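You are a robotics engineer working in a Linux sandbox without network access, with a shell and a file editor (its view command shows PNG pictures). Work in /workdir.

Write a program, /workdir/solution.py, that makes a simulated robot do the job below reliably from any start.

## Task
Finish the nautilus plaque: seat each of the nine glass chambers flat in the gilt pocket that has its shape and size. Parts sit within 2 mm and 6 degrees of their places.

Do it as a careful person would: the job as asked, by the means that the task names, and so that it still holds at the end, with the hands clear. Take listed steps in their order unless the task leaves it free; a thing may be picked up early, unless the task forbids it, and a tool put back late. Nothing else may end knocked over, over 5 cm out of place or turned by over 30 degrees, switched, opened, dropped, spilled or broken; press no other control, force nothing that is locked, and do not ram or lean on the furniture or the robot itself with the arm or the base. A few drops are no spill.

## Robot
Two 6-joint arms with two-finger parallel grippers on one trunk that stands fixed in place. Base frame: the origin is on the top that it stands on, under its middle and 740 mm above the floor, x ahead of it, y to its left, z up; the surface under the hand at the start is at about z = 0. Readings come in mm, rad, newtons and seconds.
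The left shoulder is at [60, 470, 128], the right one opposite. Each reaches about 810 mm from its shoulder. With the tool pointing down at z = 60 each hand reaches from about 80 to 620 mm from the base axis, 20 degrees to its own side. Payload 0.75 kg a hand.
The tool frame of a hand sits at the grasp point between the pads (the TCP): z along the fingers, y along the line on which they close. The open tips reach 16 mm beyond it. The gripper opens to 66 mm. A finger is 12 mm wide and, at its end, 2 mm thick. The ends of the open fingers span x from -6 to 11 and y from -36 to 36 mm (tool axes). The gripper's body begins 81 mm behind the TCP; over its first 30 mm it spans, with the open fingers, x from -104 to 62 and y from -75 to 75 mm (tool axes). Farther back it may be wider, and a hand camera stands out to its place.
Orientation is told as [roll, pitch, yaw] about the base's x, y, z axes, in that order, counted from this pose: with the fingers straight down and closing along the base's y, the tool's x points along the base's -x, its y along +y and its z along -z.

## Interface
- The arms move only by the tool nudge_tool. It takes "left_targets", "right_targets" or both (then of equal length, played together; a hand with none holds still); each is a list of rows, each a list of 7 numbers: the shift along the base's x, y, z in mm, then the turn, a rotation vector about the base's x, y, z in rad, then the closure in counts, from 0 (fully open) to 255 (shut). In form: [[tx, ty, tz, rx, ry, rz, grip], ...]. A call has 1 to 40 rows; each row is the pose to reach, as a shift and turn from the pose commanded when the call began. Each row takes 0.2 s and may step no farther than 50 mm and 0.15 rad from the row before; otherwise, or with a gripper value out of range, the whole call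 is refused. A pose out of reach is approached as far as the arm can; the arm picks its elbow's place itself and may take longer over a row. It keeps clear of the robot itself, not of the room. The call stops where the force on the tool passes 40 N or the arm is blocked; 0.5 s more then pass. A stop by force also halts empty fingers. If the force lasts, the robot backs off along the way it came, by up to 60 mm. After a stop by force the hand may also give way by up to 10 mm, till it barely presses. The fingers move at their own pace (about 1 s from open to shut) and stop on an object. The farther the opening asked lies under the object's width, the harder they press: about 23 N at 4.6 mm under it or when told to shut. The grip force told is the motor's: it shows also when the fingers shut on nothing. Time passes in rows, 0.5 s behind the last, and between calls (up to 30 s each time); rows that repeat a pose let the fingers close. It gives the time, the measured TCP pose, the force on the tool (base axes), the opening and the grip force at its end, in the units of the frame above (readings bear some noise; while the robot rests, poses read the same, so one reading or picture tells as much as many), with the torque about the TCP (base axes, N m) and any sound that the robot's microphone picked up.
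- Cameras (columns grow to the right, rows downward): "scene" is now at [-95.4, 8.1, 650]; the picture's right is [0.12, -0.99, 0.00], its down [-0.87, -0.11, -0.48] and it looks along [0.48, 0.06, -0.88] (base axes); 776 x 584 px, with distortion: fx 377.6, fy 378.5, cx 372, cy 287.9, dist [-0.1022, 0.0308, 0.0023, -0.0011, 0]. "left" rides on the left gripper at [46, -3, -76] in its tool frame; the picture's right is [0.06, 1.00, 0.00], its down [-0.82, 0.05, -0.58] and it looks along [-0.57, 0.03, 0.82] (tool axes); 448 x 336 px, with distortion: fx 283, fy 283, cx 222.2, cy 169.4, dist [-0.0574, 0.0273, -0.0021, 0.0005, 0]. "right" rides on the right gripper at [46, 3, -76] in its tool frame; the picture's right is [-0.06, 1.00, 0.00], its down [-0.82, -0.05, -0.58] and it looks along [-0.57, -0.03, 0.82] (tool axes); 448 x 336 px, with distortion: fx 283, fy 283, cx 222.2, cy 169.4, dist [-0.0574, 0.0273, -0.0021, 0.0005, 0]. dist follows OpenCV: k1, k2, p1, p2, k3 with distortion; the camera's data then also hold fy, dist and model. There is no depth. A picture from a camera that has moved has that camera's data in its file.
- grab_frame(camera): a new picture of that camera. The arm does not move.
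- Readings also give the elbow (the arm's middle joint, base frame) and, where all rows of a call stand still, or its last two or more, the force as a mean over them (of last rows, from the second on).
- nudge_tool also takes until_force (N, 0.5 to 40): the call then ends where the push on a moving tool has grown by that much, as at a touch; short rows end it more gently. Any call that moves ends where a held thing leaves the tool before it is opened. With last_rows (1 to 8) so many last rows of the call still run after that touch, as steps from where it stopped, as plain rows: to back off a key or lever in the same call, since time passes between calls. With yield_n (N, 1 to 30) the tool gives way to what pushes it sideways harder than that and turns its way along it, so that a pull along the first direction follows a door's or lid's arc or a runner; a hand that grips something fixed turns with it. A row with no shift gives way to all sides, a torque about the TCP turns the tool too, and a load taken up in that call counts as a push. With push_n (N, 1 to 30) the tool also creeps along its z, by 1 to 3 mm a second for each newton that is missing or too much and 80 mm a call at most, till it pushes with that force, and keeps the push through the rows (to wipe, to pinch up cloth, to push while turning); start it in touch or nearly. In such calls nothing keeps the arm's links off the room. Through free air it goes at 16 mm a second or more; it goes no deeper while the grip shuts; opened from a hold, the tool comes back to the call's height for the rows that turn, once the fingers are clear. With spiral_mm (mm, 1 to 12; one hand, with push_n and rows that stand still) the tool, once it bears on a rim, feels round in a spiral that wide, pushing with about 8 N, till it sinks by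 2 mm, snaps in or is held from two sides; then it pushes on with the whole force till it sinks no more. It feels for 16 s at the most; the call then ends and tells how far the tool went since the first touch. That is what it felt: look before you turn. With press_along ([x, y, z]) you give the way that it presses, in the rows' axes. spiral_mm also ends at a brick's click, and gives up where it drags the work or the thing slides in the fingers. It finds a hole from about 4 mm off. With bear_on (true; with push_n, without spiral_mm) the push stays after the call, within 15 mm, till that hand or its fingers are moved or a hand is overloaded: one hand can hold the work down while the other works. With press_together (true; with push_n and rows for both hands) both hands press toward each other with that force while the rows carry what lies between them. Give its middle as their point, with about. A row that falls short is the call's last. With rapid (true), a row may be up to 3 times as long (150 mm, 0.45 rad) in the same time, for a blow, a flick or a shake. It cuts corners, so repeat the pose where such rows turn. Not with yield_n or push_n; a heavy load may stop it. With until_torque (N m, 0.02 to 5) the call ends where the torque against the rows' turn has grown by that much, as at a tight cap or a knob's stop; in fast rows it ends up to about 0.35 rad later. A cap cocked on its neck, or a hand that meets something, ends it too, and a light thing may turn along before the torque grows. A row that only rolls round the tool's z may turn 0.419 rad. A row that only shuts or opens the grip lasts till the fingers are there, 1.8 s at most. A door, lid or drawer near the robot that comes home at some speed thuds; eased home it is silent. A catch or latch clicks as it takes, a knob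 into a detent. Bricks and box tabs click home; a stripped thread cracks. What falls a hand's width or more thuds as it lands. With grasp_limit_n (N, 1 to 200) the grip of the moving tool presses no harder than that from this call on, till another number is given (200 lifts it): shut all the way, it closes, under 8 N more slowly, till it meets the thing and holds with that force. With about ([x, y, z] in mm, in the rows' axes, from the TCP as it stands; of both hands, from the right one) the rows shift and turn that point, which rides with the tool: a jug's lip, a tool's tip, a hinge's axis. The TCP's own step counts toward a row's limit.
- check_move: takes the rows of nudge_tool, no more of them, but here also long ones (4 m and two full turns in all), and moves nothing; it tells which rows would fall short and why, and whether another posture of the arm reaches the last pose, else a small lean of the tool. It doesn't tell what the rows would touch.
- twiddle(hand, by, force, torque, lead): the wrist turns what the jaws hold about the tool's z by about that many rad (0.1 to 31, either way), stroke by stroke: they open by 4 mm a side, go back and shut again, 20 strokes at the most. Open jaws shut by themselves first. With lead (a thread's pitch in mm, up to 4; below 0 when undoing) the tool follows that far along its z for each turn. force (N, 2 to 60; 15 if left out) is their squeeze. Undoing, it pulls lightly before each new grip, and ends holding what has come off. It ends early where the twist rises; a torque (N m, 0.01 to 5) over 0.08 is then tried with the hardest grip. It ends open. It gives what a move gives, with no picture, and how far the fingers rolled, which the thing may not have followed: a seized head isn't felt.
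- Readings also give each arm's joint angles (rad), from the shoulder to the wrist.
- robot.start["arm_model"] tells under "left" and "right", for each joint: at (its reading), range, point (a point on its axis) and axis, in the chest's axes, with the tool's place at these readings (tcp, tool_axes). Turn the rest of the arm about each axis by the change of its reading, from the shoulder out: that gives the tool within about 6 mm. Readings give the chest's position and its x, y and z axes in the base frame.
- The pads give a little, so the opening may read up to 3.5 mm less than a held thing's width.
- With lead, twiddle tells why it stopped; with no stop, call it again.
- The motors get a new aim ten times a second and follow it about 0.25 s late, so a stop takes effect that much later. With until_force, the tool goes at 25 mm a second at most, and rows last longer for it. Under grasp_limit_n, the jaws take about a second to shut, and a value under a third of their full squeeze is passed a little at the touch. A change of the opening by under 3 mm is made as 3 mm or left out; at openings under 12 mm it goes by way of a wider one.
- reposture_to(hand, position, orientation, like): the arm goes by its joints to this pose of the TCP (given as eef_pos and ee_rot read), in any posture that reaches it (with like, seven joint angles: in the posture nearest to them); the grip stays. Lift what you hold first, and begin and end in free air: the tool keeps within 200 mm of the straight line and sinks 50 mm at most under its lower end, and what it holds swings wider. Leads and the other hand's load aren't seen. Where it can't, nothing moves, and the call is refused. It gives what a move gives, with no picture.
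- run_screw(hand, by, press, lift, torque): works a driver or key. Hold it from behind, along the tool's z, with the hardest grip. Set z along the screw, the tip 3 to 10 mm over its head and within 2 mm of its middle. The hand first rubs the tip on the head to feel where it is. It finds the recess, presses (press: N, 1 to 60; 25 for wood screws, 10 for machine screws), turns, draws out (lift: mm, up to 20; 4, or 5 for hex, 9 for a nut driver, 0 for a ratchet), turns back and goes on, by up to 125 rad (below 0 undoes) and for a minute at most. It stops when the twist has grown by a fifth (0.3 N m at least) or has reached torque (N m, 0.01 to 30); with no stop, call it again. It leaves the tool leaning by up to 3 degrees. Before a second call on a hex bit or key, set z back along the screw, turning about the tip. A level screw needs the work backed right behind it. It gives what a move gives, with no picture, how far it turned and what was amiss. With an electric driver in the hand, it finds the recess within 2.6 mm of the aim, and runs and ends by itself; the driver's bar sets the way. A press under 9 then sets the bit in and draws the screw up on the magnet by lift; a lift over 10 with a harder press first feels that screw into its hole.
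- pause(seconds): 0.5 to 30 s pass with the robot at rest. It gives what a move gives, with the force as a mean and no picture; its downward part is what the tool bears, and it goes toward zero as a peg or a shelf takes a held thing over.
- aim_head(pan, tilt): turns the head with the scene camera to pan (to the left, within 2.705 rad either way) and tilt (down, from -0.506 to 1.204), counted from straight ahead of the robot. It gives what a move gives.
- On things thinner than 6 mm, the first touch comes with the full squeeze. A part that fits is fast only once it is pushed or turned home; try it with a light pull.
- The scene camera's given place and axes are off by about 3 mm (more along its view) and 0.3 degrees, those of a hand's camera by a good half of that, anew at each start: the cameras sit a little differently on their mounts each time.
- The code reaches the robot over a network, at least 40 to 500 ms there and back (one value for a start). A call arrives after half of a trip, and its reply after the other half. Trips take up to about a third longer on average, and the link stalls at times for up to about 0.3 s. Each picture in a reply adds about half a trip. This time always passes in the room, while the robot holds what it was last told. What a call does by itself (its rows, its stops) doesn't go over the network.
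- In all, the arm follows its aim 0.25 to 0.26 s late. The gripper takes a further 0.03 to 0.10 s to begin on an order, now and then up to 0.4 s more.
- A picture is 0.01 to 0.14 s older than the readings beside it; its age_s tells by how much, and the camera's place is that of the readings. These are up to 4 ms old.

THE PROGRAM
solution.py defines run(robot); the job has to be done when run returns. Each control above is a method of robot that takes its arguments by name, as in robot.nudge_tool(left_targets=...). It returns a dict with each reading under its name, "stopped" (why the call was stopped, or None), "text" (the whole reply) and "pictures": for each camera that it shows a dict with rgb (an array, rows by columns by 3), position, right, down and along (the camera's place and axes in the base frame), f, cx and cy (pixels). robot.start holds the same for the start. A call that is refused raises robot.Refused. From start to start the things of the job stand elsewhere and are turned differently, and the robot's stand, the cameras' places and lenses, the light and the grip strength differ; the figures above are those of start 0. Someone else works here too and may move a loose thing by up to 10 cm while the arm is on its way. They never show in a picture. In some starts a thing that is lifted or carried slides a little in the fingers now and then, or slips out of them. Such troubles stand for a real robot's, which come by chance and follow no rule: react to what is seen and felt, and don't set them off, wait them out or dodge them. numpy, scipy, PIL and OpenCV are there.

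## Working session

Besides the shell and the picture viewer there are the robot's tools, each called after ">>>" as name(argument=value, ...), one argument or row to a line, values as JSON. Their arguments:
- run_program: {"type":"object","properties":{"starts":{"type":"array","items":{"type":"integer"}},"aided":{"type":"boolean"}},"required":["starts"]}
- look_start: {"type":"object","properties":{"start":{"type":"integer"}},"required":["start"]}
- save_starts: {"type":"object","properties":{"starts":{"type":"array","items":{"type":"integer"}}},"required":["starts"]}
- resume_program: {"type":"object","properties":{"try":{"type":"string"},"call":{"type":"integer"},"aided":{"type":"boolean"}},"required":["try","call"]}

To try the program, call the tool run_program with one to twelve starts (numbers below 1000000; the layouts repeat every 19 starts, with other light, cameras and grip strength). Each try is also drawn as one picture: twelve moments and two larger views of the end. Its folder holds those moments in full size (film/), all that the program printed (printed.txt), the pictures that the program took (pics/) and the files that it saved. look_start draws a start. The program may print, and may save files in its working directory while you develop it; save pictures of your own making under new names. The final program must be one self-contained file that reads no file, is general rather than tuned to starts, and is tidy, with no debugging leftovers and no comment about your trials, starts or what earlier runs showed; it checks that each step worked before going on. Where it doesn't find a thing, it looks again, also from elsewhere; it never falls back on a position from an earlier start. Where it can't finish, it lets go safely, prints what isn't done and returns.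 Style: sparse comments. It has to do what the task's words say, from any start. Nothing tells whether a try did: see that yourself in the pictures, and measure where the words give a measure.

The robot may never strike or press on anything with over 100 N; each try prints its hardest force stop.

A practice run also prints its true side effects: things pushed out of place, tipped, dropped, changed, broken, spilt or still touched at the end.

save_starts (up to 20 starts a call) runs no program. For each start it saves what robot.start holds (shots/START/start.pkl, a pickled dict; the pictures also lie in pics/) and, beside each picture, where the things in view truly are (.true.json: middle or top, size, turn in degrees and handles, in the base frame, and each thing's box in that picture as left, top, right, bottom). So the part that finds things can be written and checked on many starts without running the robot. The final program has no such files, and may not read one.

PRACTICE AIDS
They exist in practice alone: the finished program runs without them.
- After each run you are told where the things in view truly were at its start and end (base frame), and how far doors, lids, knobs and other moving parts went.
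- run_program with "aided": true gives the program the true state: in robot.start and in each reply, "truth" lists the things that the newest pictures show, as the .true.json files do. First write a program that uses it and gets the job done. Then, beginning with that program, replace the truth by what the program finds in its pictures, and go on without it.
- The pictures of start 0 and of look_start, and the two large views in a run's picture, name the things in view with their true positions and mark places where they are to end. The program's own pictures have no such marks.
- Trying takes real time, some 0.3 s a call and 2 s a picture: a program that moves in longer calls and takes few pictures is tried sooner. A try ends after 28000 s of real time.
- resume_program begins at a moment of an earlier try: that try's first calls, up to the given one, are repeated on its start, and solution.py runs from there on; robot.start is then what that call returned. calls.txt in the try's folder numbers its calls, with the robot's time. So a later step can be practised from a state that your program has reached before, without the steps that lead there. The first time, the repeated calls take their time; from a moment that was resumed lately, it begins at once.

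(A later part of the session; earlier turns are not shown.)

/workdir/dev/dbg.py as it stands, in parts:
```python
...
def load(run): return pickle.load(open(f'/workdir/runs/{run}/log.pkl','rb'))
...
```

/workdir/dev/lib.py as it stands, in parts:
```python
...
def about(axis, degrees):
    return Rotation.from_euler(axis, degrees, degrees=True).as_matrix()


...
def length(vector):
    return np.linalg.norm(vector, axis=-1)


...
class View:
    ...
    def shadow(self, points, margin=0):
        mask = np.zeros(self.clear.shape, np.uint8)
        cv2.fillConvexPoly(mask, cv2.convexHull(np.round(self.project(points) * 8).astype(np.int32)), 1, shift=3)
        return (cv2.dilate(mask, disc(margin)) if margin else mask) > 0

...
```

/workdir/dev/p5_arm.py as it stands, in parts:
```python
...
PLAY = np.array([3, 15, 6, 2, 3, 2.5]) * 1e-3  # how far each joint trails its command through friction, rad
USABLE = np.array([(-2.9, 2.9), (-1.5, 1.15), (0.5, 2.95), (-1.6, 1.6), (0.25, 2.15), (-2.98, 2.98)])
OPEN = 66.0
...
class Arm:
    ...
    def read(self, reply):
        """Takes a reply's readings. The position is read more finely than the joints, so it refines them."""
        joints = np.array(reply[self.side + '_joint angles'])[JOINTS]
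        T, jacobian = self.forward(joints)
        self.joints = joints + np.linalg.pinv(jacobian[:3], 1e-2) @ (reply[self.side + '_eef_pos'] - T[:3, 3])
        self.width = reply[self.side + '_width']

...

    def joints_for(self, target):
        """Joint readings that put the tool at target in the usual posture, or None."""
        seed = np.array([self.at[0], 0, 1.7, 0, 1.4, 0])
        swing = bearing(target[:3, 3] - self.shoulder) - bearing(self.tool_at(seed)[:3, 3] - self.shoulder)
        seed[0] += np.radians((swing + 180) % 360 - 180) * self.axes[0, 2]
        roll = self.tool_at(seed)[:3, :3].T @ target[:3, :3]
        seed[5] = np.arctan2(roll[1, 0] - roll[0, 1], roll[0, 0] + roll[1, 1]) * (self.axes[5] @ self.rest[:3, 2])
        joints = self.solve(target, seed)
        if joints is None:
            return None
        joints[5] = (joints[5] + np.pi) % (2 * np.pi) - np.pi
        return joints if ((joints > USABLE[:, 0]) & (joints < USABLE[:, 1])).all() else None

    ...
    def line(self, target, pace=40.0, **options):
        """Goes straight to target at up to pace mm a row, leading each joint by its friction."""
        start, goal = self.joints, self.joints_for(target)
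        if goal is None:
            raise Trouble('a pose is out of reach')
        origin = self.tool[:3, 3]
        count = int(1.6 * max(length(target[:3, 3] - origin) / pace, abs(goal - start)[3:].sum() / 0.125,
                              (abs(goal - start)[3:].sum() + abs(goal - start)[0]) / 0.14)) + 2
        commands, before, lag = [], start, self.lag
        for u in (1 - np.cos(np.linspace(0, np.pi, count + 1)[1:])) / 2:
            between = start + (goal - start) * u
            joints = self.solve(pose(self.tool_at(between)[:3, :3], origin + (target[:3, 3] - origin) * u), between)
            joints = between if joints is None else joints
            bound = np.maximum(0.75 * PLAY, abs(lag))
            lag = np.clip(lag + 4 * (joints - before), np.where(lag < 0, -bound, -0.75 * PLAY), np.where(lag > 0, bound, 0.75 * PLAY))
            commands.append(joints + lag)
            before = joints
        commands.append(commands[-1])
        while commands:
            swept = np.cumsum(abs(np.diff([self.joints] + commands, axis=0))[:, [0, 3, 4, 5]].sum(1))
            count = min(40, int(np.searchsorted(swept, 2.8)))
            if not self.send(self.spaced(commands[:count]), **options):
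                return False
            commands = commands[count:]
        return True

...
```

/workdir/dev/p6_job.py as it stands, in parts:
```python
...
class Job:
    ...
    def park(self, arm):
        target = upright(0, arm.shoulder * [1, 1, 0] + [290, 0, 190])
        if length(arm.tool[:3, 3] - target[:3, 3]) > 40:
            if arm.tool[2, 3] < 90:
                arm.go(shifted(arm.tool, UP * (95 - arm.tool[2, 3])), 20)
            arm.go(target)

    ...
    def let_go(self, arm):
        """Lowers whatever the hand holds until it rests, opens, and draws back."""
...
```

```bash
cd /workdir; cat dev/p6_job.py
```

```text
# ---------------------------------------------------------------- the job

FAMILIES = [(0, 1, 2)] * 3 + [(3, 4)] * 2 + [(5, 6)] * 2 + [(7,), (8,)]
LIGHTNESS = [-0.27, -0.14, 0.16, 0.10, 0.30, 0.29, 0.36, 0.34, 0.0]  # log(green) against the table's
CRUISE = 52.0  # height of the lowest point of hand and load on the way
BODY = np.array([(x, y, -81) for x in np.linspace(-104, 62, 6) for y in np.linspace(-75, 75, 6)], float)
WORK_CENTRE, WORK_HALF = np.array([270.0, 0.0]), np.array([220.0, 470.0])


def upright(heading, origin):
    """The tool pointing down, with its camera looking towards heading."""
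    return pose(about('z', heading) @ DOWNWARD, origin)


def hand_points(width):
    corners = np.array([finger(width, side) for side in (1, -1)])
    tips, roots = corners[:, [1, 2, 3, 7]], corners[:, [0, 5, 4, 6]]
    return np.concatenate([tips + (roots - tips) * u for u in (0, 0.12, 0.25, 0.5, 1)]).reshape(-1, 3)


def within(outline, points, margin):
    normals = inward(outline)
    return (points[:, :2] @ normals.T > (outline * normals).sum(1) - margin).all(1)


class Job:
    def __init__(self, robot):
        self.robot = robot
        self.arms = [Arm(robot, side) for side in ('left', 'right')]
        self.plaque = None
        self.scene = None
        self.spots = {}
        self.known = {}
        self.seated = set()

    # ---- getting about

    def travel(self, arm, target, load=np.empty((0, 3))):
        """Up, across and down to target. load holds the corners of what is carried, in the tool's frame."""
        self.make_way(arm)
        points = np.vstack([hand_points(arm.width), BODY, load])

        def raised(T):
            return shifted(T, UP * max(0, CRUISE - apply(T, points)[:, 2].min()))

        if raised(arm.tool)[2, 3] > arm.tool[2, 3] + 4:
            arm.go(raised(arm.tool), 20)
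        arm.go(raised(target), 30 if arm.holding else 40)
        if raised(target)[2, 3] > target[2, 3] + 0.5:
            arm.go(target, 15)

    def park(self, arm):
        target = upright(0, arm.shoulder * [1, 1, 0] + [290, 0, 190])
        if length(arm.tool[:3, 3] - target[:3, 3]) > 40:
            if arm.tool[2, 3] < 90:
                arm.go(shifted(arm.tool, UP * (95 - arm.tool[2, 3])), 20)
            arm.go(target)

    def make_way(self, arm):
        self.park(self.arms[1 - self.arms.index(arm)])

    def look_at(self, arm, spot, swing=0.0, height=80.0, slant=32.0):
        """A view of spot, slant degrees off the vertical, from about swing degrees off the shoulder's side."""
        self.make_way(arm)
        outward = bearing(spot - arm.shoulder)
        ahead = (height + 76 - spot[2]) * np.tan(np.radians(slant)) - 46
        for extra in (0, 30, 60, 90, 120):
            heading = outward + swing + np.copysign(extra, swing)
            target = upright(heading, [*(spot[:2] + about('z', heading)[:2, 0] * ahead), height])
            if arm.reaches(target):
                self.travel(arm, target)
                return arm.look()
        raise Trouble('no view of the place can be reached')

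    def ground(self, points, without):
        """The height of the plaque and of the other chambers under points."""
        local = apply(inverse(self.plaque), points)
        height = np.where((abs(local[:, :2]) < PLAQUE_HALF + 1).all(1), PLAQUE_TOP, 0.0)
        for k, chamber in enumerate(CHAMBERS):
            height[within(cell(k), local, 0.5)] = RIM
        for k, chamber in enumerate(CHAMBERS):
            if k != without and (k in self.seated or k in self.known):
                corners = apply(self.plaque @ chamber.seat if k in self.seated else self.known[k], chamber.corners)
                outline = cv2.convexHull(corners[:, :2].astype(np.float32))[:, 0].astype(float)
                height = np.maximum(height, within(outline, points, 1) * corners[:, 2].max())
        return height

    def clearance(self, tool, width, k):
        """How far the fingers and the gripper's body stay above the things around chamber k."""
        fingers, body = apply(tool, hand_points(width)), apply(tool, BODY)
        under_body = self.ground(body, k)
        for spots in self.spots.values():
            for spot in spots[:1]:
                under_body = np.maximum(under_body, 32.0 * (length(body[:, :2] - spot[:2]) < 40))
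        return min((fingers[:, 2] - self.ground(fingers, k)).min(), (body[:, 2] - np.maximum(under_body, 8)).min() - 3)

    # ---- finding things

    def survey(self, pan=None):
        """Finds the plaque and likely places of the chambers with the head's camera."""
        for arm in self.arms:
            self.park(arm)
        if pan is not None:
            self.robot.aim_head(pan=pan, tilt=1.1)
        picture = self.robot.grab_frame(camera='scene')['pictures']['scene']
        view = self.scene = View(picture, picture_pose(picture))
        rough = search_plaque(view, pose(origin=[*WORK_CENTRE, 0]), np.array([160, 300]), np.arange(-180, 180, 4), step=2.0)
        plaque = search_plaque(view, rough, 8, np.arange(-4, 4.1), step=1.0)
        if self.plaque is None:
            self.plaque = plaque
        table, valid, _ = view.from_above(view.log, WORK_CENTRE, WORK_HALF, 6.0, 0.0)
        level = np.median(table[valid][:, 1])
        smooth = blur(view.log, 1.0)
        for k in range(9):
            ranked = []
            for strength, spot in colour_spots([view], k, WORK_CENTRE, WORK_HALF, 18.0):
                red, green, blue = sample(smooth, view.project(spot[None]))[0]
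                miss = length(np.array([red - green, blue - green, green - level]) - [*HUES[k], LIGHTNESS[k]])
                ranked.append((miss - 2 * min(strength, 0.3) + 0.6 * self.on_plaque(spot, 4), spot))
            self.spots[k] = [spot for cost, spot in sorted(ranked, key=lambda entry: entry[0]) if cost < 0.8]
        return plaque

    def on_plaque(self, spot, margin=0.0):
        return bool((abs(apply(inverse(self.plaque), spot)[:2]) < PLAQUE_HALF + margin).all())

    def calibrate(self, arm):
        """Learns where the arm and its camera truly are from views of the plaque."""
        self.make_way(arm)
        centre, sightings = self.plaque[:3, 3], []
        outward = bearing(centre - arm.shoulder)
        for swing, height, lean in ((0, 135, 0), (-95, 105, 0), (95, 105, 0), (30, 85, -15), (-40, 150, 10), (60, 135, 0), (-60, 120, 0)):
            heading = outward + swing
            near = min(length(centre - arm.shoulder) - 15, 520)
            origin = arm.shoulder + about('z', outward)[:, 0] * near + about('z', heading)[:, 0] * 20 * (swing != 0)
            target = upright(heading, [*origin[:2], height]) @ pose(about('y', lean))
            if not arm.reaches(target):
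                continue
            self.travel(arm, target)
            view = arm.look()
            if not sightings:
                shift = fit_fingers(view, arm.tool, arm.width)
                if shift is not None:
                    arm.mount = shifted(arm.mount, -shift)
                    view.camera = arm.tool @ arm.mount
            guess = search_plaque(view, self.plaque, 40, np.arange(-12, 13, 2), np.arange(0.88, 1.13, 0.04))
            seen, count, share = fit_plaque(view, guess, (8, 6, 5, 4, 3, 2, 2), stiffness_of(30, 10))
            if count > 100 and share > 0.65:
                sightings.append((arm.joints, inverse(view.camera) @ seen))
                if arm.calibrate(sightings, self.plaque) > 4:
                    return False
                if len(sightings) == 4:
                    return True
        return False

    def covers(self, extra=()):
        return [apply(self.plaque @ CHAMBERS[k].seat, CHAMBERS[k].corners) for k in self.seated] + list(extra)

    def track_plaque(self, view, guess, extra=(), ranges=(6, 4, 3, 2, 2)):
        """The plaque's pose as this view shows it, or None."""
        known, self.plaque = self.plaque, guess
        seen, count, share = fit_plaque(view, guess, ranges, stiffness_of((4, 4, 1), (0.3, 0.3, 2)), self.covers(extra))
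        good = count >= 25 and share > 0.6
        self.plaque = levelled(seen, 0) if good else known
        return seen if good else None

    def refind_plaque(self, arm, load=np.empty((0, 3))):
        """Looks for the plaque from above, then with the head's camera."""
        for attempt in range(3):
            guess = self.survey(0.25 * (attempt - 1)) if attempt else self.plaque
            centre = guess[:3, 3]
            outward = bearing(centre - arm.shoulder)
            origin = arm.shoulder + about('z', outward)[:, 0] * min(length(centre - arm.shoulder) - 25, 520)
            self.travel(arm, upright(outward, [*origin[:2], 150]), load)
            view = arm.look()
            extra = [apply(arm.tool, load)] if len(load) else []
            for points in extra:
                view.clear[view.shadow(points, 6)] = 0
            for found in (guess, search_plaque(view, guess, 120, np.arange(-36, 37, 2))):
                if self.track_plaque(view, found, ranges=(8, 6, 4, 3, 2, 2)) is not None:
                    return
        raise Trouble('the plaque is not to be seen')

    def arm_for(self, k, spot):
        seat = (self.plaque @ CHAMBERS[k].seat)[:3, 3]

        def effort(arm):
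            to_spot, to_seat = (length((point - arm.shoulder)[:2]) for point in (spot, seat))
            return to_spot + 1000 * (to_spot > 565) + 400 * (to_seat > 575)

        return min(self.arms, key=effort)

    def examine(self, arm, k, spot):
        """Finds a chamber of k's colour near spot; gives its number and pose, or None."""
        spot = np.array([*spot[:2], 32.0 if self.on_plaque(spot) else 15.0])
        views = []
        for swing in (-40, 40, 110, -110):
            view = self.look_at(arm, spot, swing, spot[2] + 68)
            for points in self.covers():
                view.clear[view.shadow(points, -0)] = 0
            views.append(view)
            near = [point for _, point in colour_spots(views, k, spot[:2], 60, spot[2]) if length(point - spot) < 36]
            if not near and len(views) == 1 and not self.on_plaque(spot, 20):
                return None
            spot = near[0] if near else spot
            if len(views) > 1:
                for chosen in (views, views[-2:]) if len(views) > 2 else (views,):
                    found = identify(chosen, [j for j in FAMILIES[k] if j not in self.seated], spot)
                    if found:
                        return found
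        return None

    def places(self, k):
        """Where to look for chamber k: where it was seen, where the head sees it, then all over the table."""
        if k in self.known:
            yield self.known.pop(k)[:3, 3]
        elif self.spots.get(k):
            yield from self.spots[k][:len(FAMILIES[k])]
        for pan in (0.0, 0.3 if k % 2 == 0 else -0.3):
            self.survey(pan)
            yield from self.spots[k][:len(FAMILIES[k]) + 2]
        for arm in self.arms:
            for x, y in ((130, 0.6), (250, 0.75), (400, 0.7), (400, 0.3), (250, 0.4), (250, 0.05), (130, 0.25)):
                try:
                    view = self.look_at(arm, np.array([x, y * arm.shoulder[1], 15]), 0, 170, 24)
                except Trouble:
                    continue
                for strength, spot in colour_spots([view], k, view.camera[:2, 3], 240, 18.0)[:2]:
                    if strength > 0.2:
                        yield spot

    def locate(self, k):
        tried = []
        for spot in self.places(k):
            taken = [T[:3, 3] for j, T in self.known.items()] + [(self.plaque @ CHAMBERS[j].seat)[:3, 3] for j in self.seated]
            if any(length((spot - other)[:2]) < 14 for other in taken) or sum(length((spot - other)[:2]) < 20 for other in tried) > 1:
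                continue
            tried.append(spot)
            arm = self.arm_for(k, spot)
            try:
                found = self.examine(arm, k, spot)
            except Trouble:
                continue
            if found:
                self.known[found[0]] = found[1]
                if found[0] == k:
                    return arm, found[1]
        raise Trouble('it is not to be found')

    # ---- handling

    def seat_pose(self, k, plaque=None):
        return (self.plaque if plaque is None else plaque) @ CHAMBERS[k].seat

    def grips(self, k, chamber):
        """Ways to take a chamber, as (cost, tool's pose in the chamber's frame, width gripped)."""
        shape, slope = CHAMBERS[k], tilt(chamber)
        down = -chamber[2, :3]
        to_tip = pose(origin=-TIP)
        if 55 < slope < 125:
            sink = unit(down * [1, 1, 0])
            bottom, top = (shape.corners @ sink).max(), (shape.corners @ sink).min()
            for cost, height in ((0, 10), (1, 13)):
                tip = shape.middle + sink * (max(bottom - height, top + 9) - shape.middle @ sink)
                for across in (UP, -UP):
                    yield cost, pose(np.c_[np.cross(across, sink), across, sink], tip) @ to_tip, THICK
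            return
        flipped = slope >= 125
        low = apply(chamber, shape.corners)[:, 2].min() < 3 and (slope < 6 or slope > 174)
        tip = np.array([0, 0, (9.2 if low else 7.8) - THICK / 2]) * (-1 if flipped else 1)
        for preference, heading in ((0, 0), (1, 180)):
            square = about('z', heading) @ (np.eye(3) if flipped else DOWNWARD)
            if flipped:
                for lean in (35, 20):
                    yield (35 - lean) / 5, pose(about('y', -lean) @ square, tip) @ to_tip, shape.width
                continue
            axis = unit(np.cross(square[:, 2], down))
            for share in (0, 0.3, 0.6, 1) if slope > 6 else (0,):
                yield preference + share * slope / 3, pose(turn(axis * np.radians(slope) * share) @ square, tip) @ to_tip, shape.width

    def choose_grip(self, arm, k, chamber):
        options = []
        for cost, grip, width in self.grips(k, chamber):
            if tilt(chamber) < 55 and arm.joints_for(self.seat_pose(k) @ grip) is None:
                cost += 8
            for spare in (12, 8, 5):
                room = self.clearance(chamber @ grip, width + spare, k)
                options.append((cost + (12 - spare) / 4 + 3 * max(0, 1 - room), len(options), grip, width, spare))
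        for cost, _, grip, width, spare in sorted(options):
            if cost < 45 and arm.reaches(chamber @ grip @ pose(origin=-32 * UP), chamber @ grip):
                return grip, width, spare
        raise Trouble('it cannot be gripped where it lies')

    def recheck(self, view, k, chamber, reach):
        """The chamber's pose refined in a close view; raises Trouble if it is no longer there."""
        for points in self.covers():
            view.clear[view.shadow(points)] = 0
        _, poses, scores = fit_chambers([view], [k], chamber[None], [(r, 1) for r in (reach, 6, 4, 3, 2, 2)],
                                        stiffness_of((3, 3, 0.3), (0.3, 0.3, 3)), anchored=True)
        if scores[0] < 0.42:
            raise Trouble('it is no longer where it was')
        return poses[0]

    def pick(self, arm, k, chamber):
        """Grips and lifts chamber k; gives its pose in the tool's frame."""
        grip, width, spare = self.choose_grip(arm, k, chamber)
        self.travel(arm, chamber @ grip @ pose(origin=-32 * UP))
        chamber = self.recheck(arm.look(), k, chamber, 10)
        arm.open_to(width + spare)
        above = chamber @ grip @ pose(origin=-17 * UP)
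        arm.go(above, 8)
        arm.settle(above, tolerance=0.8)
        arm.line(chamber @ grip, 5, until_force=14)
        arm.settle(chamber @ grip, tolerance=0.9, steps=2)
        chamber = self.known[k] = self.recheck(arm.look(), k, chamber, 8)
        miss = difference(inverse(chamber) @ arm.tool @ pose(origin=TIP), grip @ pose(origin=TIP))
        if abs(miss[:3] @ grip[:3, 2]) > 3.5 or length(miss[:3]) > 5:
            raise Trouble('the fingers did not get round it')
        arm.open_to(0)
        if not width - 5 < arm.width < width + 3:
            raise Trouble('the grip has the wrong width')
        arm.holding = arm.width
        held = squared(inverse(arm.tool) @ chamber)
        arm.go(shifted(arm.tool, UP * 30), 12)
        return self.in_hand(arm, arm.look(), k, held)

    def in_hand(self, arm, view, k, held):
        """The pose of the held chamber in the tool's frame, as the view shows it."""
        tool = arm.tool
        axes = tool[:3, :3]
        changes = np.array([[x, 0, z, 0, pitch, 0] for x in (0, -4, 4, -9, 9) for z in (0, -3, 4) for pitch in (0, -0.25, 0.25)], float)
        _, steady, steady_score = fit_chambers([view], [k], (tool @ held)[None], [(r, 1) for r in (5, 4, 3, 2, 2)],
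                                               stiffness_of((1, 1, 0.5), (0.7, 0.7, 2), axes), anchored=True)
        _, slid, slid_score = fit_chambers([view], [k] * len(changes), tool @ moved(held, changes),
                                           [(9, 45), (7, 25), (5, 12), (4, 8), (3, 6), (2, 6), (2, 6)],
                                           stiffness_of((5, 1, 3), (2, 12, 4), axes), anchored=True)
        found, score = (slid[0], slid_score[0]) if slid_score[0] > steady_score[0] + 0.05 else (steady[0], steady_score[0])
        self.known[k] = found
        if score < 0.35:
            raise Trouble('it is not seen in the fingers')
        return inverse(tool) @ found

    def fits_seat(self, arm, k, held):
        """Whether the chamber, held like this, can be put right down into its pocket."""
        tool = self.seat_pose(k) @ inverse(held)
        return (tool[2, 2] < -0.93 and self.clearance(tool, arm.width, k) > -2
                and arm.reaches(shifted(tool, UP * 32), tool))

    def insert(self, arm, k, held):
        shape = CHAMBERS[k]

        def goal(height):
            return shifted(self.seat_pose(k, plaque), UP * (height - FLOOR)) @ inverse(held)

        def observe():
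            view = arm.look()
            now = self.in_hand(arm, view, k, held)
            return now, self.track_plaque(view, plaque, [apply(arm.tool @ now, shape.corners)])

        plaque = self.plaque
        for attempt in range(4):
            self.travel(arm, goal(CRUISE), apply(held, shape.corners))
            held, seen = observe()
            if seen is None:
                self.refind_plaque(arm, apply(held, shape.corners))
            plaque = self.plaque if seen is None else seen
            if not self.fits_seat(arm, k, held):
                break
            if seen is None:
                continue
            arm.go(goal(41), 8)
            arm.settle(goal(41), tolerance=0.8)
            arm.go(goal(RIM + 4), 5)
            for _ in range(3):
                held, seen = observe()
                plaque = plaque if seen is None else seen
                error = difference(goal(RIM + 4), arm.tool)
                if length(error[:2]) < 0.6 and abs(error[5]) < 0.02 or length(error[:2]) > 4:
                    break
                arm.settle(goal(RIM + 4), wrist_only=True, tolerance=0.35, steps=3)
            if length(error[:2]) > 4:
                continue
            arm.line(shifted(arm.tool, UP * (goal(FLOOR - 1.5)[2, 3] - arm.tool[2, 3])), 3, until_force=14)
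            held, seen = observe()
            plaque = plaque if seen is None else seen
            heights = apply(inverse(plaque) @ arm.tool @ held, shape.corners[:7])[:, 2]
            if heights.mean() < FLOOR + 2.5 and heights.max() < RIM - 1.2:
                self.release(arm, 9)
                return True
        self.set_down(arm, k, held)
        return False

    def release(self, arm, spare):
        arm.open_to(arm.width + spare)
        arm.go(arm.tool @ pose(origin=-24 * UP), 6)

    def free_spots(self, k):
        """Bare, level places on the table, with the room around each."""
        self.survey()
        colours, valid, grid = self.scene.from_above(blur(chroma(self.scene), 1), WORK_CENTRE + [30, 0], WORK_HALF + 50, 4.0, 0.0)
        lightness = self.scene.from_above(blur(self.scene.log[..., 1], 1), WORK_CENTRE + [30, 0], WORK_HALF + 50, 4.0, 0.0)[0]
        woody = valid & (off_hue(colours, WOOD, 0.8, 1.5) < 0.12)
        table = np.median(colours[woody], 0)
        bare = valid & (length(colours - table) < 0.13) & (abs(lightness - np.median(lightness[woody])) < 0.5)
        room = ndimage.distance_transform_edt(np.pad(bare, 1))[1:-1, 1:-1] * 4
        chosen = room[::4, ::4] > CHAMBERS[k].radius + 6
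        return grid[::4, ::4][chosen], room[::4, ::4][chosen]

    def set_down(self, arm, k, held):
        """Puts the held chamber on a bare place, as nearly right way up as the hand can turn it."""
        shape = CHAMBERS[k]
        load = apply(held, shape.corners)
        upside_down = held[2, 2] > 0.5
        face = held[:3, :3] @ (shape.normals[0] if upside_down else -UP)
        wanted = np.degrees(np.arccos(np.clip(face[2], -1, 1)))
        lean = min(wanted, 48 if abs(face[1]) > 0.7 or face[0] > 0 else 35)
        tilted = DOWNWARD @ turn(-unit(np.cross(UP, face)) * np.radians(lean))
        spots, room = self.free_spots(k)
        seat = self.seat_pose(k)[:3, 3]
        taker = min(self.arms, key=lambda other: length(seat - other.shoulder))
        taker = arm if length((seat - arm.shoulder)[:2]) < 560 else taker
        reach = np.array([length((spots - other.shoulder)[:, :2]) for other in (arm, taker)])
        costs = (np.maximum(reach.max(0) - 480, 0) / 2 + np.maximum(300 - reach.min(0), 0) - np.minimum(room, 70)
                 + length(spots - [250, 0, 0]) / 20)
        for spot in spots[np.argsort(costs)[:40]]:
            for swing in (0, 45, -45, 90, -90, 135, -135):
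                rotation = about('z', bearing(spot - arm.shoulder) + swing) @ tilted
                corners = load @ rotation.T
                target = pose(rotation, spot - [*corners.mean(0)[:2], corners[:, 2].min()])
                back = unit(target[:3, 2] * [-1, -1, 0]) * 30 * (wanted - lean > 25)
                if min(self.clearance(shifted(target, way), arm.width + 6, k) for way in (0 * UP, back)) > 1 \
                        and arm.reaches(shifted(target, UP * CRUISE), target, shifted(target, back)):
                    self.travel(arm, shifted(target, UP * 14), load)
                    arm.settle(shifted(target, UP * 14), tolerance=1.5, steps=2)
                    arm.line(shifted(target, -UP), 4, until_force=14)
                    self.known[k] = arm.tool @ held
                    if back.any():
                        arm.open_to(arm.width + 6)
                        arm.go(shifted(arm.tool, back + 2 * UP), 5)
                    else:
                        self.release(arm, 12)
                    return
        raise Trouble('there is no room to put it down')

    def let_go(self, arm):
        """Lowers whatever the hand holds until it rests, opens, and draws back."""
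        if arm.holding:
            try:
                arm.line(shifted(arm.tool, UP * (20 - arm.tool[2, 3])), 5, until_force=12)
            except Trouble:
                pass
            arm.open_to(arm.width + 10)
        elif arm.grip == 255 and arm.width > 8:
            arm.open_to(arm.width + 10)
        if arm.tool[2, 3] < 70:
            arm.line(shifted(arm.tool, UP * (75 - arm.tool[2, 3])), 8)
        arm.open_to(OPEN)

    def is_seated(self, k, chamber, plaque=None):
        shape = CHAMBERS[k]
        miss = difference(chamber @ pose(origin=shape.middle), self.seat_pose(k, plaque) @ pose(origin=shape.middle))
        return length(miss[:2]) < 2 and miss[2] < 1.8 and tilt(chamber) < 4.5 and abs(miss[5]) < np.radians(5)

    def inspect(self, arm, kinds):
        """Looks at pockets from two sides; gives the chambers that lie seated in them."""
        spot = np.mean([self.seat_pose(k)[:3, 3] for k in kinds], 0)
        views = []
        for swing in (-45, 45):
            view = self.look_at(arm, spot, swing, 95)
            self.seated |= set(kinds)
            seen = self.track_plaque(view, self.plaque)
            self.seated -= set(kinds)
            if seen is None:
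                return set()
            views.append((view, seen))
        for view, seen in views:
            view.camera = self.plaque @ inverse(seen) @ view.camera
        good = set()
        for k in kinds:
            chamber, score = fit_seated([view for view, _ in views], k, self.seat_pose(k))
            if score > 0.4 and self.is_seated(k, chamber):
                good.add(k)
        return good

    def seat(self, k):
        for attempt in range(8):
            arm = None
            try:
                arm, chamber = self.locate(k)
                held = self.pick(arm, k, chamber)
                if not self.fits_seat(arm, k, held):
                    self.set_down(arm, k, held)
                elif self.insert(arm, k, held):
                    self.let_go(arm)
                    if self.inspect(arm, [k]):
                        self.seated.add(k)
                        self.known.pop(k, None)
                        return
            except (Trouble, self.robot.Refused) as trouble:
                print(f'chamber {k + 1}: {trouble}')
                if arm is None:
                    return
            self.let_go(arm)

    def prepare(self):
        for arm in self.arms:
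            arm.open_to(OPEN)
        for pan in (None, 0.0, 0.3, -0.3):
            self.plaque = None
            self.survey(pan)
            if all(self.calibrate(arm) for arm in self.arms):
                return
        raise Trouble('the plaque is not to be seen')

    def work(self):
        self.prepare()
        for k in range(9):
            self.seat(k)


def run(robot):
    job = Job(robot)
    try:
        job.work()
    except (Trouble, robot.Refused) as trouble:
        print(f'stopped: {trouble}')
    for arm in job.arms:
        job.let_go(arm)
        job.park(arm)
    missing = [k + 1 for k in range(9) if k not in job.seated]
    print(f'not seated, counted from the smallest: {missing}' if missing else 'all nine chambers are seated')
```

```bash
cd /workdir; ls; ls dev; cat dev/build.sh 2>/dev/null; ls runs; cat runs/012_start19/trace.txt | cut -c1-220 | head -80
```

```text
dev
pics
runs
shots
solution.py
start0
tmp
a.py
build.sh
cal.pkl
dbg.py
lib.py
m1.png
p1_geometry.py
p2_view.py
p3_plaque.py
p4_chambers.py
p5_arm.py
p6_job.py
p9_debug.py
t_arm.py
t_cal.py
t_col.py
t_fing.py
t_fit.py
t_inc.py
t_m.py
t_ov.py
t_shape.py
#!/bin/bash
cd /workdir/dev
cat p1_geometry.py p2_view.py p3_plaque.py p4_chambers.py p5_arm.py p6_job.py > lib.py
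if [ "$1" == "final" ]; then cp lib.py ../solution.py; else cat lib.py p9_debug.py > ../solution.py; fi
python -c "import sys; sys.path.insert(0,'/workdir'); import solution"
002_start1
003_start0
004_start0
005_start0
006_start0
007_start0
008_start20
008_start22
009_start19
009_start20
009_start21
009_start23
009_start24
009_start25
009_start29
009_start31
009_start32
009_start34
009_start35
009_start37
010_start19
011_start19
012_start19
[5 12s] survey [245.  -6.] 0 {0: [[174.0, 152.0], [254.0, -234.0], [246.0, 200.0]], 1: [[254.0, -234.0], [174.0, 152.0], [246.0, 200.0]], 2: [[246.0, 200.0], [254.0, -234.0], [174.0, 152.0]], 3: [[180.0, -232.0], [184.0,
[7 18s]    line True [ 0.32  2.52 -6.6   0.39  0.27  0.23] [-5.6, 13.2, -2.4]
[8 18s]    plaque pic 1 308 0.95 [-0.39 -0.57  1.69 -0.71  2.49 -0.98]
[8 18s]  cal left 0.1 [ 1.16  0.18  0.03 -2.53 -0.65 -3.66] [-1.73 -2.15 -0.03]
[11 24s]    plaque pic 2 222 0.94 [ 2.03 -0.46  6.2   0.11 -0.34  0.03]
[11 24s]  cal left 0.8 [ 1.05  0.15  0.04 -2.34 -0.59 -3.78] [-1.48 -2.44 -0.04]
[14 35s]    line True [-0.01 -0.96 -5.24  0.72 -0.1   0.14] [1.4, -4.3, 0.4]
[15 35s]    plaque pic 3 306 0.96 [ 0.06  0.47 -0.08 -0.04  0.07  0.12]
[15 35s]  cal left 0.7 [ 0.83  0.11  0.12 -2.36 -0.62 -4.04] [-3.4  -3.19  0.01]
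[17 41s]    line True [ 0.45  1.54 -5.58  0.74  0.46 -0.11] [4.6, -13.2, -1.1]
[18 41s]    plaque pic 4 257 0.98 [ 1.12 -0.11 -0.28 -0.16 -0.11 -0.15]
[18 41s]  cal left 0.9 [ 0.78  0.11  0.14 -2.34 -0.62 -4.03] [-3.67 -3.44  0.15]
[20 49s]    line True [-0.76 -3.19  3.87 -0.74  0.14  0.03] [-6.1, -2.2, -4.1]
[22 54s]    line True [ 1.09 -4.64 -3.1  -0.03  0.19 -0.16] [-3.3, -10.9, -1.8]
[23 54s]    plaque pic 5 374 0.97 [-0.7  -0.52  1.75  0.04  1.22 -0.03]
[23 54s]  cal right 0.1 [ 0.67  0.13  0.12 -1.11 -0.67 -1.23] [-2.75 -1.94 -0.05]
[26 60s]    plaque pic 6 276 0.97 [ 0.48 -0.47 -0.31  0.29  0.14 -0.01]
[26 60s]  cal right 0.5 [ 0.69  0.08  0.19 -1.17 -0.51 -1.2 ] [-2.42 -1.29 -0.05]
[29 71s]    line True [ 0.02  0.03 -9.39 -1.2   0.51 -0.02] [-0.1, 0.1, -2.9]
[30 71s]    plaque pic 7 191 0.91 [ 1.63 -1.3   6.39 -0.05 -0.14  0.01]
[30 71s]  cal right 0.6 [ 0.4   0.07  0.22 -1.11 -0.52 -1.49] [-4.22 -0.34 -0.08]
[33 76s]    plaque pic 8 228 0.99 [-0.42  0.25 -0.16  0.05  0.14  0.08]
[33 76s]  cal right 0.9 [ 0.05  0.35 -0.31 -1.12 -0.25 -1.8 ] [-7.46 -0.13 -0.22]
[35 85s]    line True [-2.02  2.22  4.11 -0.81  0.19 -0.24] [-7.6, 0.5, -4.5]
[37 91s]    line True [ 2.97  2.74  2.8  -0.08  0.98  0.35] [-2.3, 8.7, -0.8]
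[41 96s]  identify pics [9, 10] [0, 1, 2] [0.68, 0.7] (1, array([172.74, 159.57,  14.07]), 0.0, 'low', 6.1)
[43 103s]    line True [ 0.35 -5.32  2.46 -0.85 -0.05  0.11] [-3.7, -1.1, -2.7]
[45 108s]    line True [ 0.68 -1.86  3.77 -0.69 -0.77 -0.37] [-4.9, -5.8, -1.1]
[46 108s]  examine failed 0 [ 254. -234.   18.]
[48 115s]    line True [-0.78  4.39  3.7   0.9  -0.18  0.51] [-7.0, 0.3, -5.0]
[53 125s]    line True [-0.24 -3.68  1.63  1.35 -1.1  -0.71] [-5.9, 6.1, -1.7]
[54 125s]  identify pics [12, 13] [0, 1, 2] [0.85, 0.84] (2, array([240.15, 200.64,  16.73]), 0.0, 'low', 8.7)
[56 132s]    line True [ 2.02 -4.04  1.04 -0.97 -0.08 -0.11] [-6.5, -0.7, -4.0]
[58 134s] survey [245.  -6.] 0 {0: [[174.0, 152.0], [254.0, -234.0], [246.0, 200.0]], 1: [[254.0, -234.0], [174.0, 152.0], [246.0, 200.0]], 2: [[246.0, 200.0], [254.0, -234.0], [174.0, 152.0]], 3: [[180.0, -232.0], [184.
[60 140s]    line True [-0.92 -3.08  3.06 -0.47 -0.56  0.15] [-4.9, -5.8, -0.2]
[64 144s]  identify pics [15, 16] [0, 1, 2] [0.72] None
[66 149s]    line True [1.9  2.07 4.62 0.51 1.27 0.42] [3.2, 4.1, -1.2]
[67 149s]  identify pics [15, 16, 17] [0, 1, 2] [0.73] None
[67 149s]  identify pics [16, 17] [0, 1, 2] [0.75, 0.55] (1, array([ 253.64, -237.5 ,   12.29]), 4.2, 'low', 3.4)
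[72 166s]    line True [ 3.96  2.85  2.72 -0.01  0.66  0.03] [-2.8, 5.2, -1.3]
[76 171s]  identify pics [18, 19] [0, 1, 2] [0.79] None
[78 176s]    line True [ 1.97 -3.26  5.3   0.68 -0.95 -0.15] [4.9, -5.5, -0.1]
[79 176s]  identify pics [18, 19, 20] [0, 1, 2] [0.7] None
[79 176s]  identify pics [19, 20] [0, 1, 2] [0.77] (2, array([183.26, 303.39,  16.43]), 12.3, 'low', 5.1)
[82 187s]    line True [ 0.65 -0.22 -3.95 -0.04  0.84  0.03] [-6.8, -1.4, -4.9]
[84 192s]    line True [ 0.46 -3.11 -3.33 -0.81  0.31 -0.71] [-4.8, -6.6, 1.2]
[85 192s]  examine failed 0 [ 198. -236.   18.]
[87 199s]    line True [ 0.53  3.1  -3.81  0.24  1.    0.16] [-6.1, 1.2, -3.8]
[89 200s] survey [245.  -6.] 0 {0: [[174.0, 152.0], [254.0, -234.0], [246.0, 200.0]], 1: [[174.0, 152.0], [254.0, -234.0], [246.0, 200.0]], 2: [[246.0, 200.0], [252.0, -234.0], [174.0, 152.0]], 3: [[188.0, -170.0], [184.
[91 208s]    line True [ 3.46  4.26 -5.4   0.99  0.38 -0.06] [-1.4, 7.8, -1.7]
[94 212s]    line True [-1.42  0.24 -4.17  1.    0.08 -0.69] [-2.7, 3.4, -0.4]
[95 212s]  identify pics [23, 24] [0, 1, 2] [0.72] None
[98 217s]  identify pics [23, 24, 25] [0, 1, 2] [0.78] (0, array([173.38, 157.78,  15.  ]), 10.7, 'low', 3.6)
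[100 217s]  grip left 0 [-1.  0.  0.] 23.1 12
[104 234s]   recheck pic 26 [0.49] [-0.16 -0.24 -0.11 -0.01  0.02 -2.23]
[106 238s]    line True [-0.31  0.38 -7.17  1.3   0.41 -0.31] [-0.9, -1.8, 4.0]
[108 240s]    settled  [-0.53  0.27 -0.03 -0.15  0.1   0.01]
[109 242s]    line True [-0.47  1.16 -1.93  0.16  0.16 -0.08] [0.0, -2.0, 4.0]
[111 245s]    settled  [-0.37  0.66 -0.52 -0.06  0.07  0.15]
[112 245s] recheck TROUBLE it is no longer where it was
[112 245s] pick TROUBLE it is no longer where it was
[112 245s] line TROUBLE a pose is out of reach
[112 245s] seat TROUBLE a pose is out of reach
[112 245s] line TROUBLE a pose is out of reach
[112 245s] Traceback (most recent call last):
  File "solution.py", line 1301, in run
    try: _run(Spy(robot))
         ~~~~^^^^^^^^^^^^
  File "solution.py", line 1230, in run
    job.let_go(arm)
    ~~~~~~~~~~^^^^^
  File "solution.py", line 1158, in let_go
    arm.line(shifted(arm.tool, UP * (75 - arm.tool[2, 3])), 8)
    ~~~~~~~~^^^^^^^^^^^^^^^^^^^^^^^^^^^^^^^^^^^^^^^^^^^^^^^^^^
  File "solution.py", line 1263, in g
    try: r = f(*a, **kw)
             ~^^^^^^^^^^
  File "solution.py", line 622, in line
    raise Trouble('a pose is out of reach')
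<run_path>.Trouble: a pose is out of reach
```

```bash
cd /workdir; python -c "
import pickle
s=pickle.load(open('shots/0/start.pkl','rb'))
print(s['arm_model']['left']['range']);print(s['arm_model']['right']['range'])
"; ls shots; ls tmp; sed -n 1,60p dev/t_col.py; sed -n 1,40p dev/t_fit.py
```

```text
[[-3.05433, 3.05433], [-1.81514, 1.22173], [0.0, 0.0], [0.03491, 3.10669], [-3.05433, 3.05433], [-1.8326, 2.19911], [-3.05433, 3.05433]]
[[-3.05433, 3.05433], [-1.81514, 1.22173], [0.0, 0.0], [0.03491, 3.10669], [-3.05433, 3.05433], [-1.8326, 2.19911], [-3.05433, 3.05433]]
0
1
10
11
12
13
14
15
16
17
18
2
3
4
5
6
7
8
9
a.py
b.py
ba.pkl
ba.py
c.py
common.py
d.py
e.py
explib.py
f.py
g.py
h.py
i.py
j.py
k.py
kin.py
m1.png
m2.png
m3.png
mot.py
v.py
v2.py
from t_cal import *
cal=pickle.load(open('cal.pkl','rb'))
SIZES=[(26,27),(29,37),(32,36),(41,33),(48,34),(38,43),(44,58),(50,52),(66,52)]
def tr(l,k):
    for t in l['truth']:
        if t['name'].endswith('chamber') and tuple(int(v) for v in t['size'][:2])==SIZES[k]: return t
def chroma(c): c=np.log(c+12);return np.stack([c[...,0]-c[...,1],c[...,2]-c[...,1],c[...,1]],-1)
if __name__=='__main__':
  rel={k:[] for k in range(9)};ab={k:[] for k in range(11)};sc={k:[] for k in range(9)};sa={k:[] for k in range(9)}
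  for s in S:
    st,L=pickle.load(open(f'/workdir/runs/009_start{s}/log.pkl','rb'))
    v=View(L[0]['pic'],picture_pose(L[0]['pic']))
    o,ok,_=v.from_above(v.rgb,(248,0),(220,400),3,0.);ref=np.median(chroma(o[ok]),0)
    for k in range(9):
        t=tr(L[0],k);c=chroma(sample(blur(v.rgb,1),v.project(np.array([t['centre']])+[0,0,5])))[0];sc[k].append(c-ref);sa[k].append(c)
    line=f'{s} scene {ref}'
    for side in ('left','right'):
        K=Kin(st,side);fl=[];tb=[]
        for l in L[1:]:
            if l['side']!=side or l['tag']['k']!=-1: continue
            v=view(l,K,cal[s,side]);P=np.array([{25:(248,-55),35:(198,-5),37:(198,-5)}.get(s,(248,-5))+(0,)],float)
            uv=v.project(np.array([c.seat[:3,3]-8*UP for c in CHAMBERS])+P);ok=sample(v.clear,uv)>.9;fl.append(np.median(chroma(sample(blur(v.rgb,1.5),uv))[ok],0))
        ref=np.mean(fl,0);line+=f' floor {ref} +-{np.ptp(fl,axis=0)}'
        for l in L[1:]:
            k=l['tag']['k']
            if l['side']!=side or k<0: continue
            v=view(l,K,cal[s,side]);t=tr(l,k)
            if t is None: continue
            uv=v.project(np.array(t['centre'])+[0,0,6]+np.random.randn(50,3)*[2.5,2.5,0]);c=np.median(chroma(sample(v.rgb,uv)),0);rel[k].append(c-ref);ab[k].append(c)
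    print(line)
  for k in range(9): print(k,'hand rel',np.median(rel[k],0),np.std(rel[k],0),'abs',np.median(ab[k],0),np.std(ab[k],0),'scene rel',np.median(sc[k],0),np.std(sc[k],0),'abs',np.median(sa[k],0),np.std(sa[k],0))
from t_cal import *
cal=pickle.load(open('cal.pkl','rb'))
sys.path.insert(0,'/workdir/tmp');from common import montage
SIZES=[(26,27),(29,37),(32,36),(41,33),(48,34),(38,43),(44,58),(50,52),(66,52)]
def tr(T,k):
    for t in T:
        if t['name'].endswith('chamber') and tuple(int(v) for v in t['size'][:2])==SIZES[k]: return t
def overlay(v,k,T,z=2,half=70,like=False):
    im=v.rgb if not like else np.dstack([likeness(v,k)*255]*3)
    im=cv2.resize(im.astype(np.uint8),None,fx=z,fy=z,interpolation=cv2.INTER_CUBIC);uv=(v.project(apply(T,CHAMBERS[k].corners))+.5)*z-.5
    f=(inverse(T)@v.camera)[:3,3]@CHAMBERS[k].normals.T>CHAMBERS[k].depths
    for a,b,u,fa,fb,_ in zip(*CHAMBER_EDGES):
        if f[fa] or f[fb]: cv2.circle(im,tuple(np.round((uv[a]+(uv[b]-uv[a])*u)*8).astype(int).tolist()),10,(255,0,0),-1,cv2.LINE_AA,3)
    c=np.round(uv.mean(0)).astype(int);h=half*z;im=np.pad(im,((h,h),(h,h),(0,0)));c=np.clip(c,0,[447*z,335*z]);return im[c[1]:c[1]+2*h,c[0]:c[0]+2*h].copy()
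def truthpose(k,T):
    c=CHAMBERS[k];P=T@inverse(c.seat);o=inset(cell(k),2.52);return apply(P,[[*(o.min(0)+o.max(0))/2,FLOOR+8]])[0],bearing(P[:3,0])-90
if __name__=='__main__':
  rng=np.random.default_rng(0);bad=[];res=[]
  for s in S:
    st,L=pickle.load(open(f'/workdir/runs/009_start{s}/log.pkl','rb'))
    for k in range(9):
        ls=[l for l in L[1:] if l['tag']['k']==k];side=ls[0]['side'];K=Kin(st,side);vs=[view(l,K,cal[s,side]) for l in ls]
        t=tr(ls[0]['truth'],k)
        if t is None: print(s,k,'no truth');continue
        t0=time.time();sp=colour_spots(vs,k,np.array(t['centre'][:2])+rng.normal(0,4,2),50,16.)
        sp=[p for p in sp if length(p[1][:2]-t['centre'][:2])<30]
        if not sp: print(s,k,'no spot');continue
        ks,Ps,sc=find_chamber(vs,TEAL if k<3 else [k],sp[0][1]);T=Ps[0];c,yaw=truthpose(ks[0],T)
        d=difference(Ps,T);other=(ks!=ks[0])|(length(d[:,:3])>4)|(length(d[:,3:])>.25);sec=sc[other][0] if other.any() else 0
        e=np.r_[c-t['centre'],(yaw-t['yaw']+180)%360-180,tilt(T)-t['tilt']];low=apply(T,CHAMBERS[ks[0]].corners)[:,2].min()
        flag=ks[0]!=k or (abs(e[3])>3 and t["tilt"]<60) or abs(e[4])>4 or sc[0]<.62 or sc[0]-sec<.06
        res.append(np.r_[e,sc[0],sec,low,t['tilt']])
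        if flag:
            print(s,k,ks[0],e,'tilt',t['tilt'],'sc %.2f %.2f low %.1f spot %.2f t %.1f'%(sc[0],sec,low,sp[0][0],time.time()-t0))
            bad+=[overlay(v,ks[0],T) for v in vs]+[overlay(vs[1],ks[0],T,like=True)]
  res=np.array(res);print(np.percentile(res,[2,25,50,75,98],axis=0))
  if bad: montage(bad[:36],6,'m1.png')
```

```bash
cd /workdir/dev; python - <<'E'
import re
def sub(f,a,b,n=1):
    s=open(f).read(); assert s.count(a)>=1,(f,a); open(f,'w').write(s.replace(a,b)) 
sub('p5_arm.py',"USABLE = np.array([(-2.9, 2.9), (-1.5, 1.15), (0.5, 2.95), (-1.6, 1.6), (0.25, 2.15), (-2.98, 2.98)])",
 "USABLE = np.array([(-2.9, 2.9), (-1.5, 1.1), (0.5, 2.95), (-1.6, 1.6), (0.25, 2.08), (-2.9, 2.9)])")
sub('p5_arm.py',"def joints_for(self, target):","def joints_for(self, target, slack=0.0):")
sub('p5_arm.py',"((joints > USABLE[:, 0]) & (joints < USABLE[:, 1])).all()","((joints > USABLE[:, 0] - slack) & (joints < USABLE[:, 1] + slack)).all()")
sub('p5_arm.py',"start, goal = self.joints, self.joints_for(target)","start, goal = self.joints, self.joints_for(target, 0.2)")
sub('p6_job.py',"[*(spot[:2] + about('z', heading)[:2, 0] * ahead), height]","[*(spot[:2] - about('z', heading)[:2, 0] * ahead), height]")
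sub('p6_job.py',"""            near = min(length(centre - arm.shoulder) - 15, 520)
            origin = arm.shoulder + about('z', outward)[:, 0] * near + about('z', heading)[:, 0] * 20 * (swing != 0)
""","""            near = min(length((centre - arm.shoulder)[:2]), 535)
            origin = arm.shoulder + about('z', outward)[:, 0] * near - about('z', heading)[:, 0] * 0.4 * height
""")
sub('p6_job.py',"min(length(centre - arm.shoulder) - 25, 520)","min(length((centre - arm.shoulder)[:2]) - 70, 520)")
sub('p6_job.py',"view.shadow(points, -0)","view.shadow(points)")
sub('p6_job.py',"""    for arm in job.arms:
        job.let_go(arm)
        job.park(arm)
""","""    for arm in job.arms:
        try:
            job.let_go(arm)
            job.park(arm)
        except (Trouble, robot.Refused) as trouble:
            print(f'the {arm.side} arm is not parked: {trouble}')
""")
E
./build.sh
```

```text
(no output)
```

>>> run_program(
  starts=[19],
  aided=true,
)

```text
start 19: the program ran to its end; ended at 3845 s after 2133 calls; force stops 0; side effects: none; picture: runs/013_start19/film.png
truly, at the start (base frame, mm): teal glass chamber middle [178.0, 152.0, 16.0], turned -155.0 degrees; teal glass chamber middle [255.0, -231.0, 16.0], turned 27.0 degrees; teal glass chamber middle [247.0, 202.0, 16.0], turned -149.0 degrees; blue glass chamber middle [181.0, -234.0, 16.0], turned 43.0 degrees; blue glass chamber middle [186.0, 302.0, 16.0], turned -177.0 degrees; green glass chamber middle [310.0, -310.0, 16.0], turned 72.0 degrees; green glass chamber middle [324.0, 173.0, 16.0], turned 37.0 degrees; white glass chamber middle [197.0, -337.0, 16.0], turned 179.0 degrees; brown glass chamber middle [331.0, 343.0, 16.0], turned 132.0 degrees; nautilus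 plaque middle [248.0, -5.0, 13.0], turned -90.0 degrees; left glass chamber board middle [248.0, 245.0, 4.0], turned -90.0 degrees; right glass chamber board middle [248.0, -255.0, 4.0], turned -90.0 degrees
truly, at the end (base frame, mm): teal glass chamber middle [349.0, -467.0, 8.0], turned 96.0 degrees; teal glass chamber middle [418.0, -153.0, 8.0], turned 101.0 degrees; teal glass chamber middle [306.0, -12.0, 28.0], turned -90.0 degrees; blue glass chamber middle [349.0, -469.0, 24.0], turned -13.0 degrees; blue glass chamber middle [351.0, 473.0, 8.0], turned -51.0 degrees; green glass chamber middle [249.0, 53.0, 28.0], turned -91.0 degrees; green glass chamber middle [345.0, 475.0, 24.0], turned -123.0 degrees; white glass chamber middle [200.0, 5.0, 28.0], turned -89.0 degrees; brown glass chamber middle [414.0, 150.0, 8.0], turned 120.0 degrees; right glass chamber board middle [248.0, -255.0, 4.0], turned -90.0 degrees; left glass chamber board middle [248.0, 245.0, 4.0], turned -90.0 degrees
chamber 1: the fingers did not get round it
chamber 1: the fingers did not get round it
chamber 1: the grip has the wrong width
chamber 1: the grip has the wrong width
chamber 1: the grip has the wrong width
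chamber 1: there is no room to put it down
chamber 2: there is no room to put it down
chamber 2: it is not to be found
chamber 4: there is no room to put it down
chamber 4: there is no room to put it down
chamber 4: there is no room to put it down
chamber 4: there is no room to put it down
chamber 4: there is no room to put it down
chamber 5: there is no room to put it down
chamber 5: there is no room to put it down
chamber 5: there is no room to put it down
chamber 5: there is no room to put it down
chamber 5: there is no room to put it down
chamber 5: there is no room to put it down
chamber 6: a pose is out of reach
chamber 6: a pose is out of reach
chamber 7: it is no longer where it was
chamber 7: there is no room to put it down
chamber 7: there is no room to put it down
chamber 7: it is not to be found
chamber 9: it slipped out of the fingers
not seated, counted from the smallest: [1, 2, 4, 5, 6, 7, 9]
calls 2133 pics 467 sim 3845 real 2256
```

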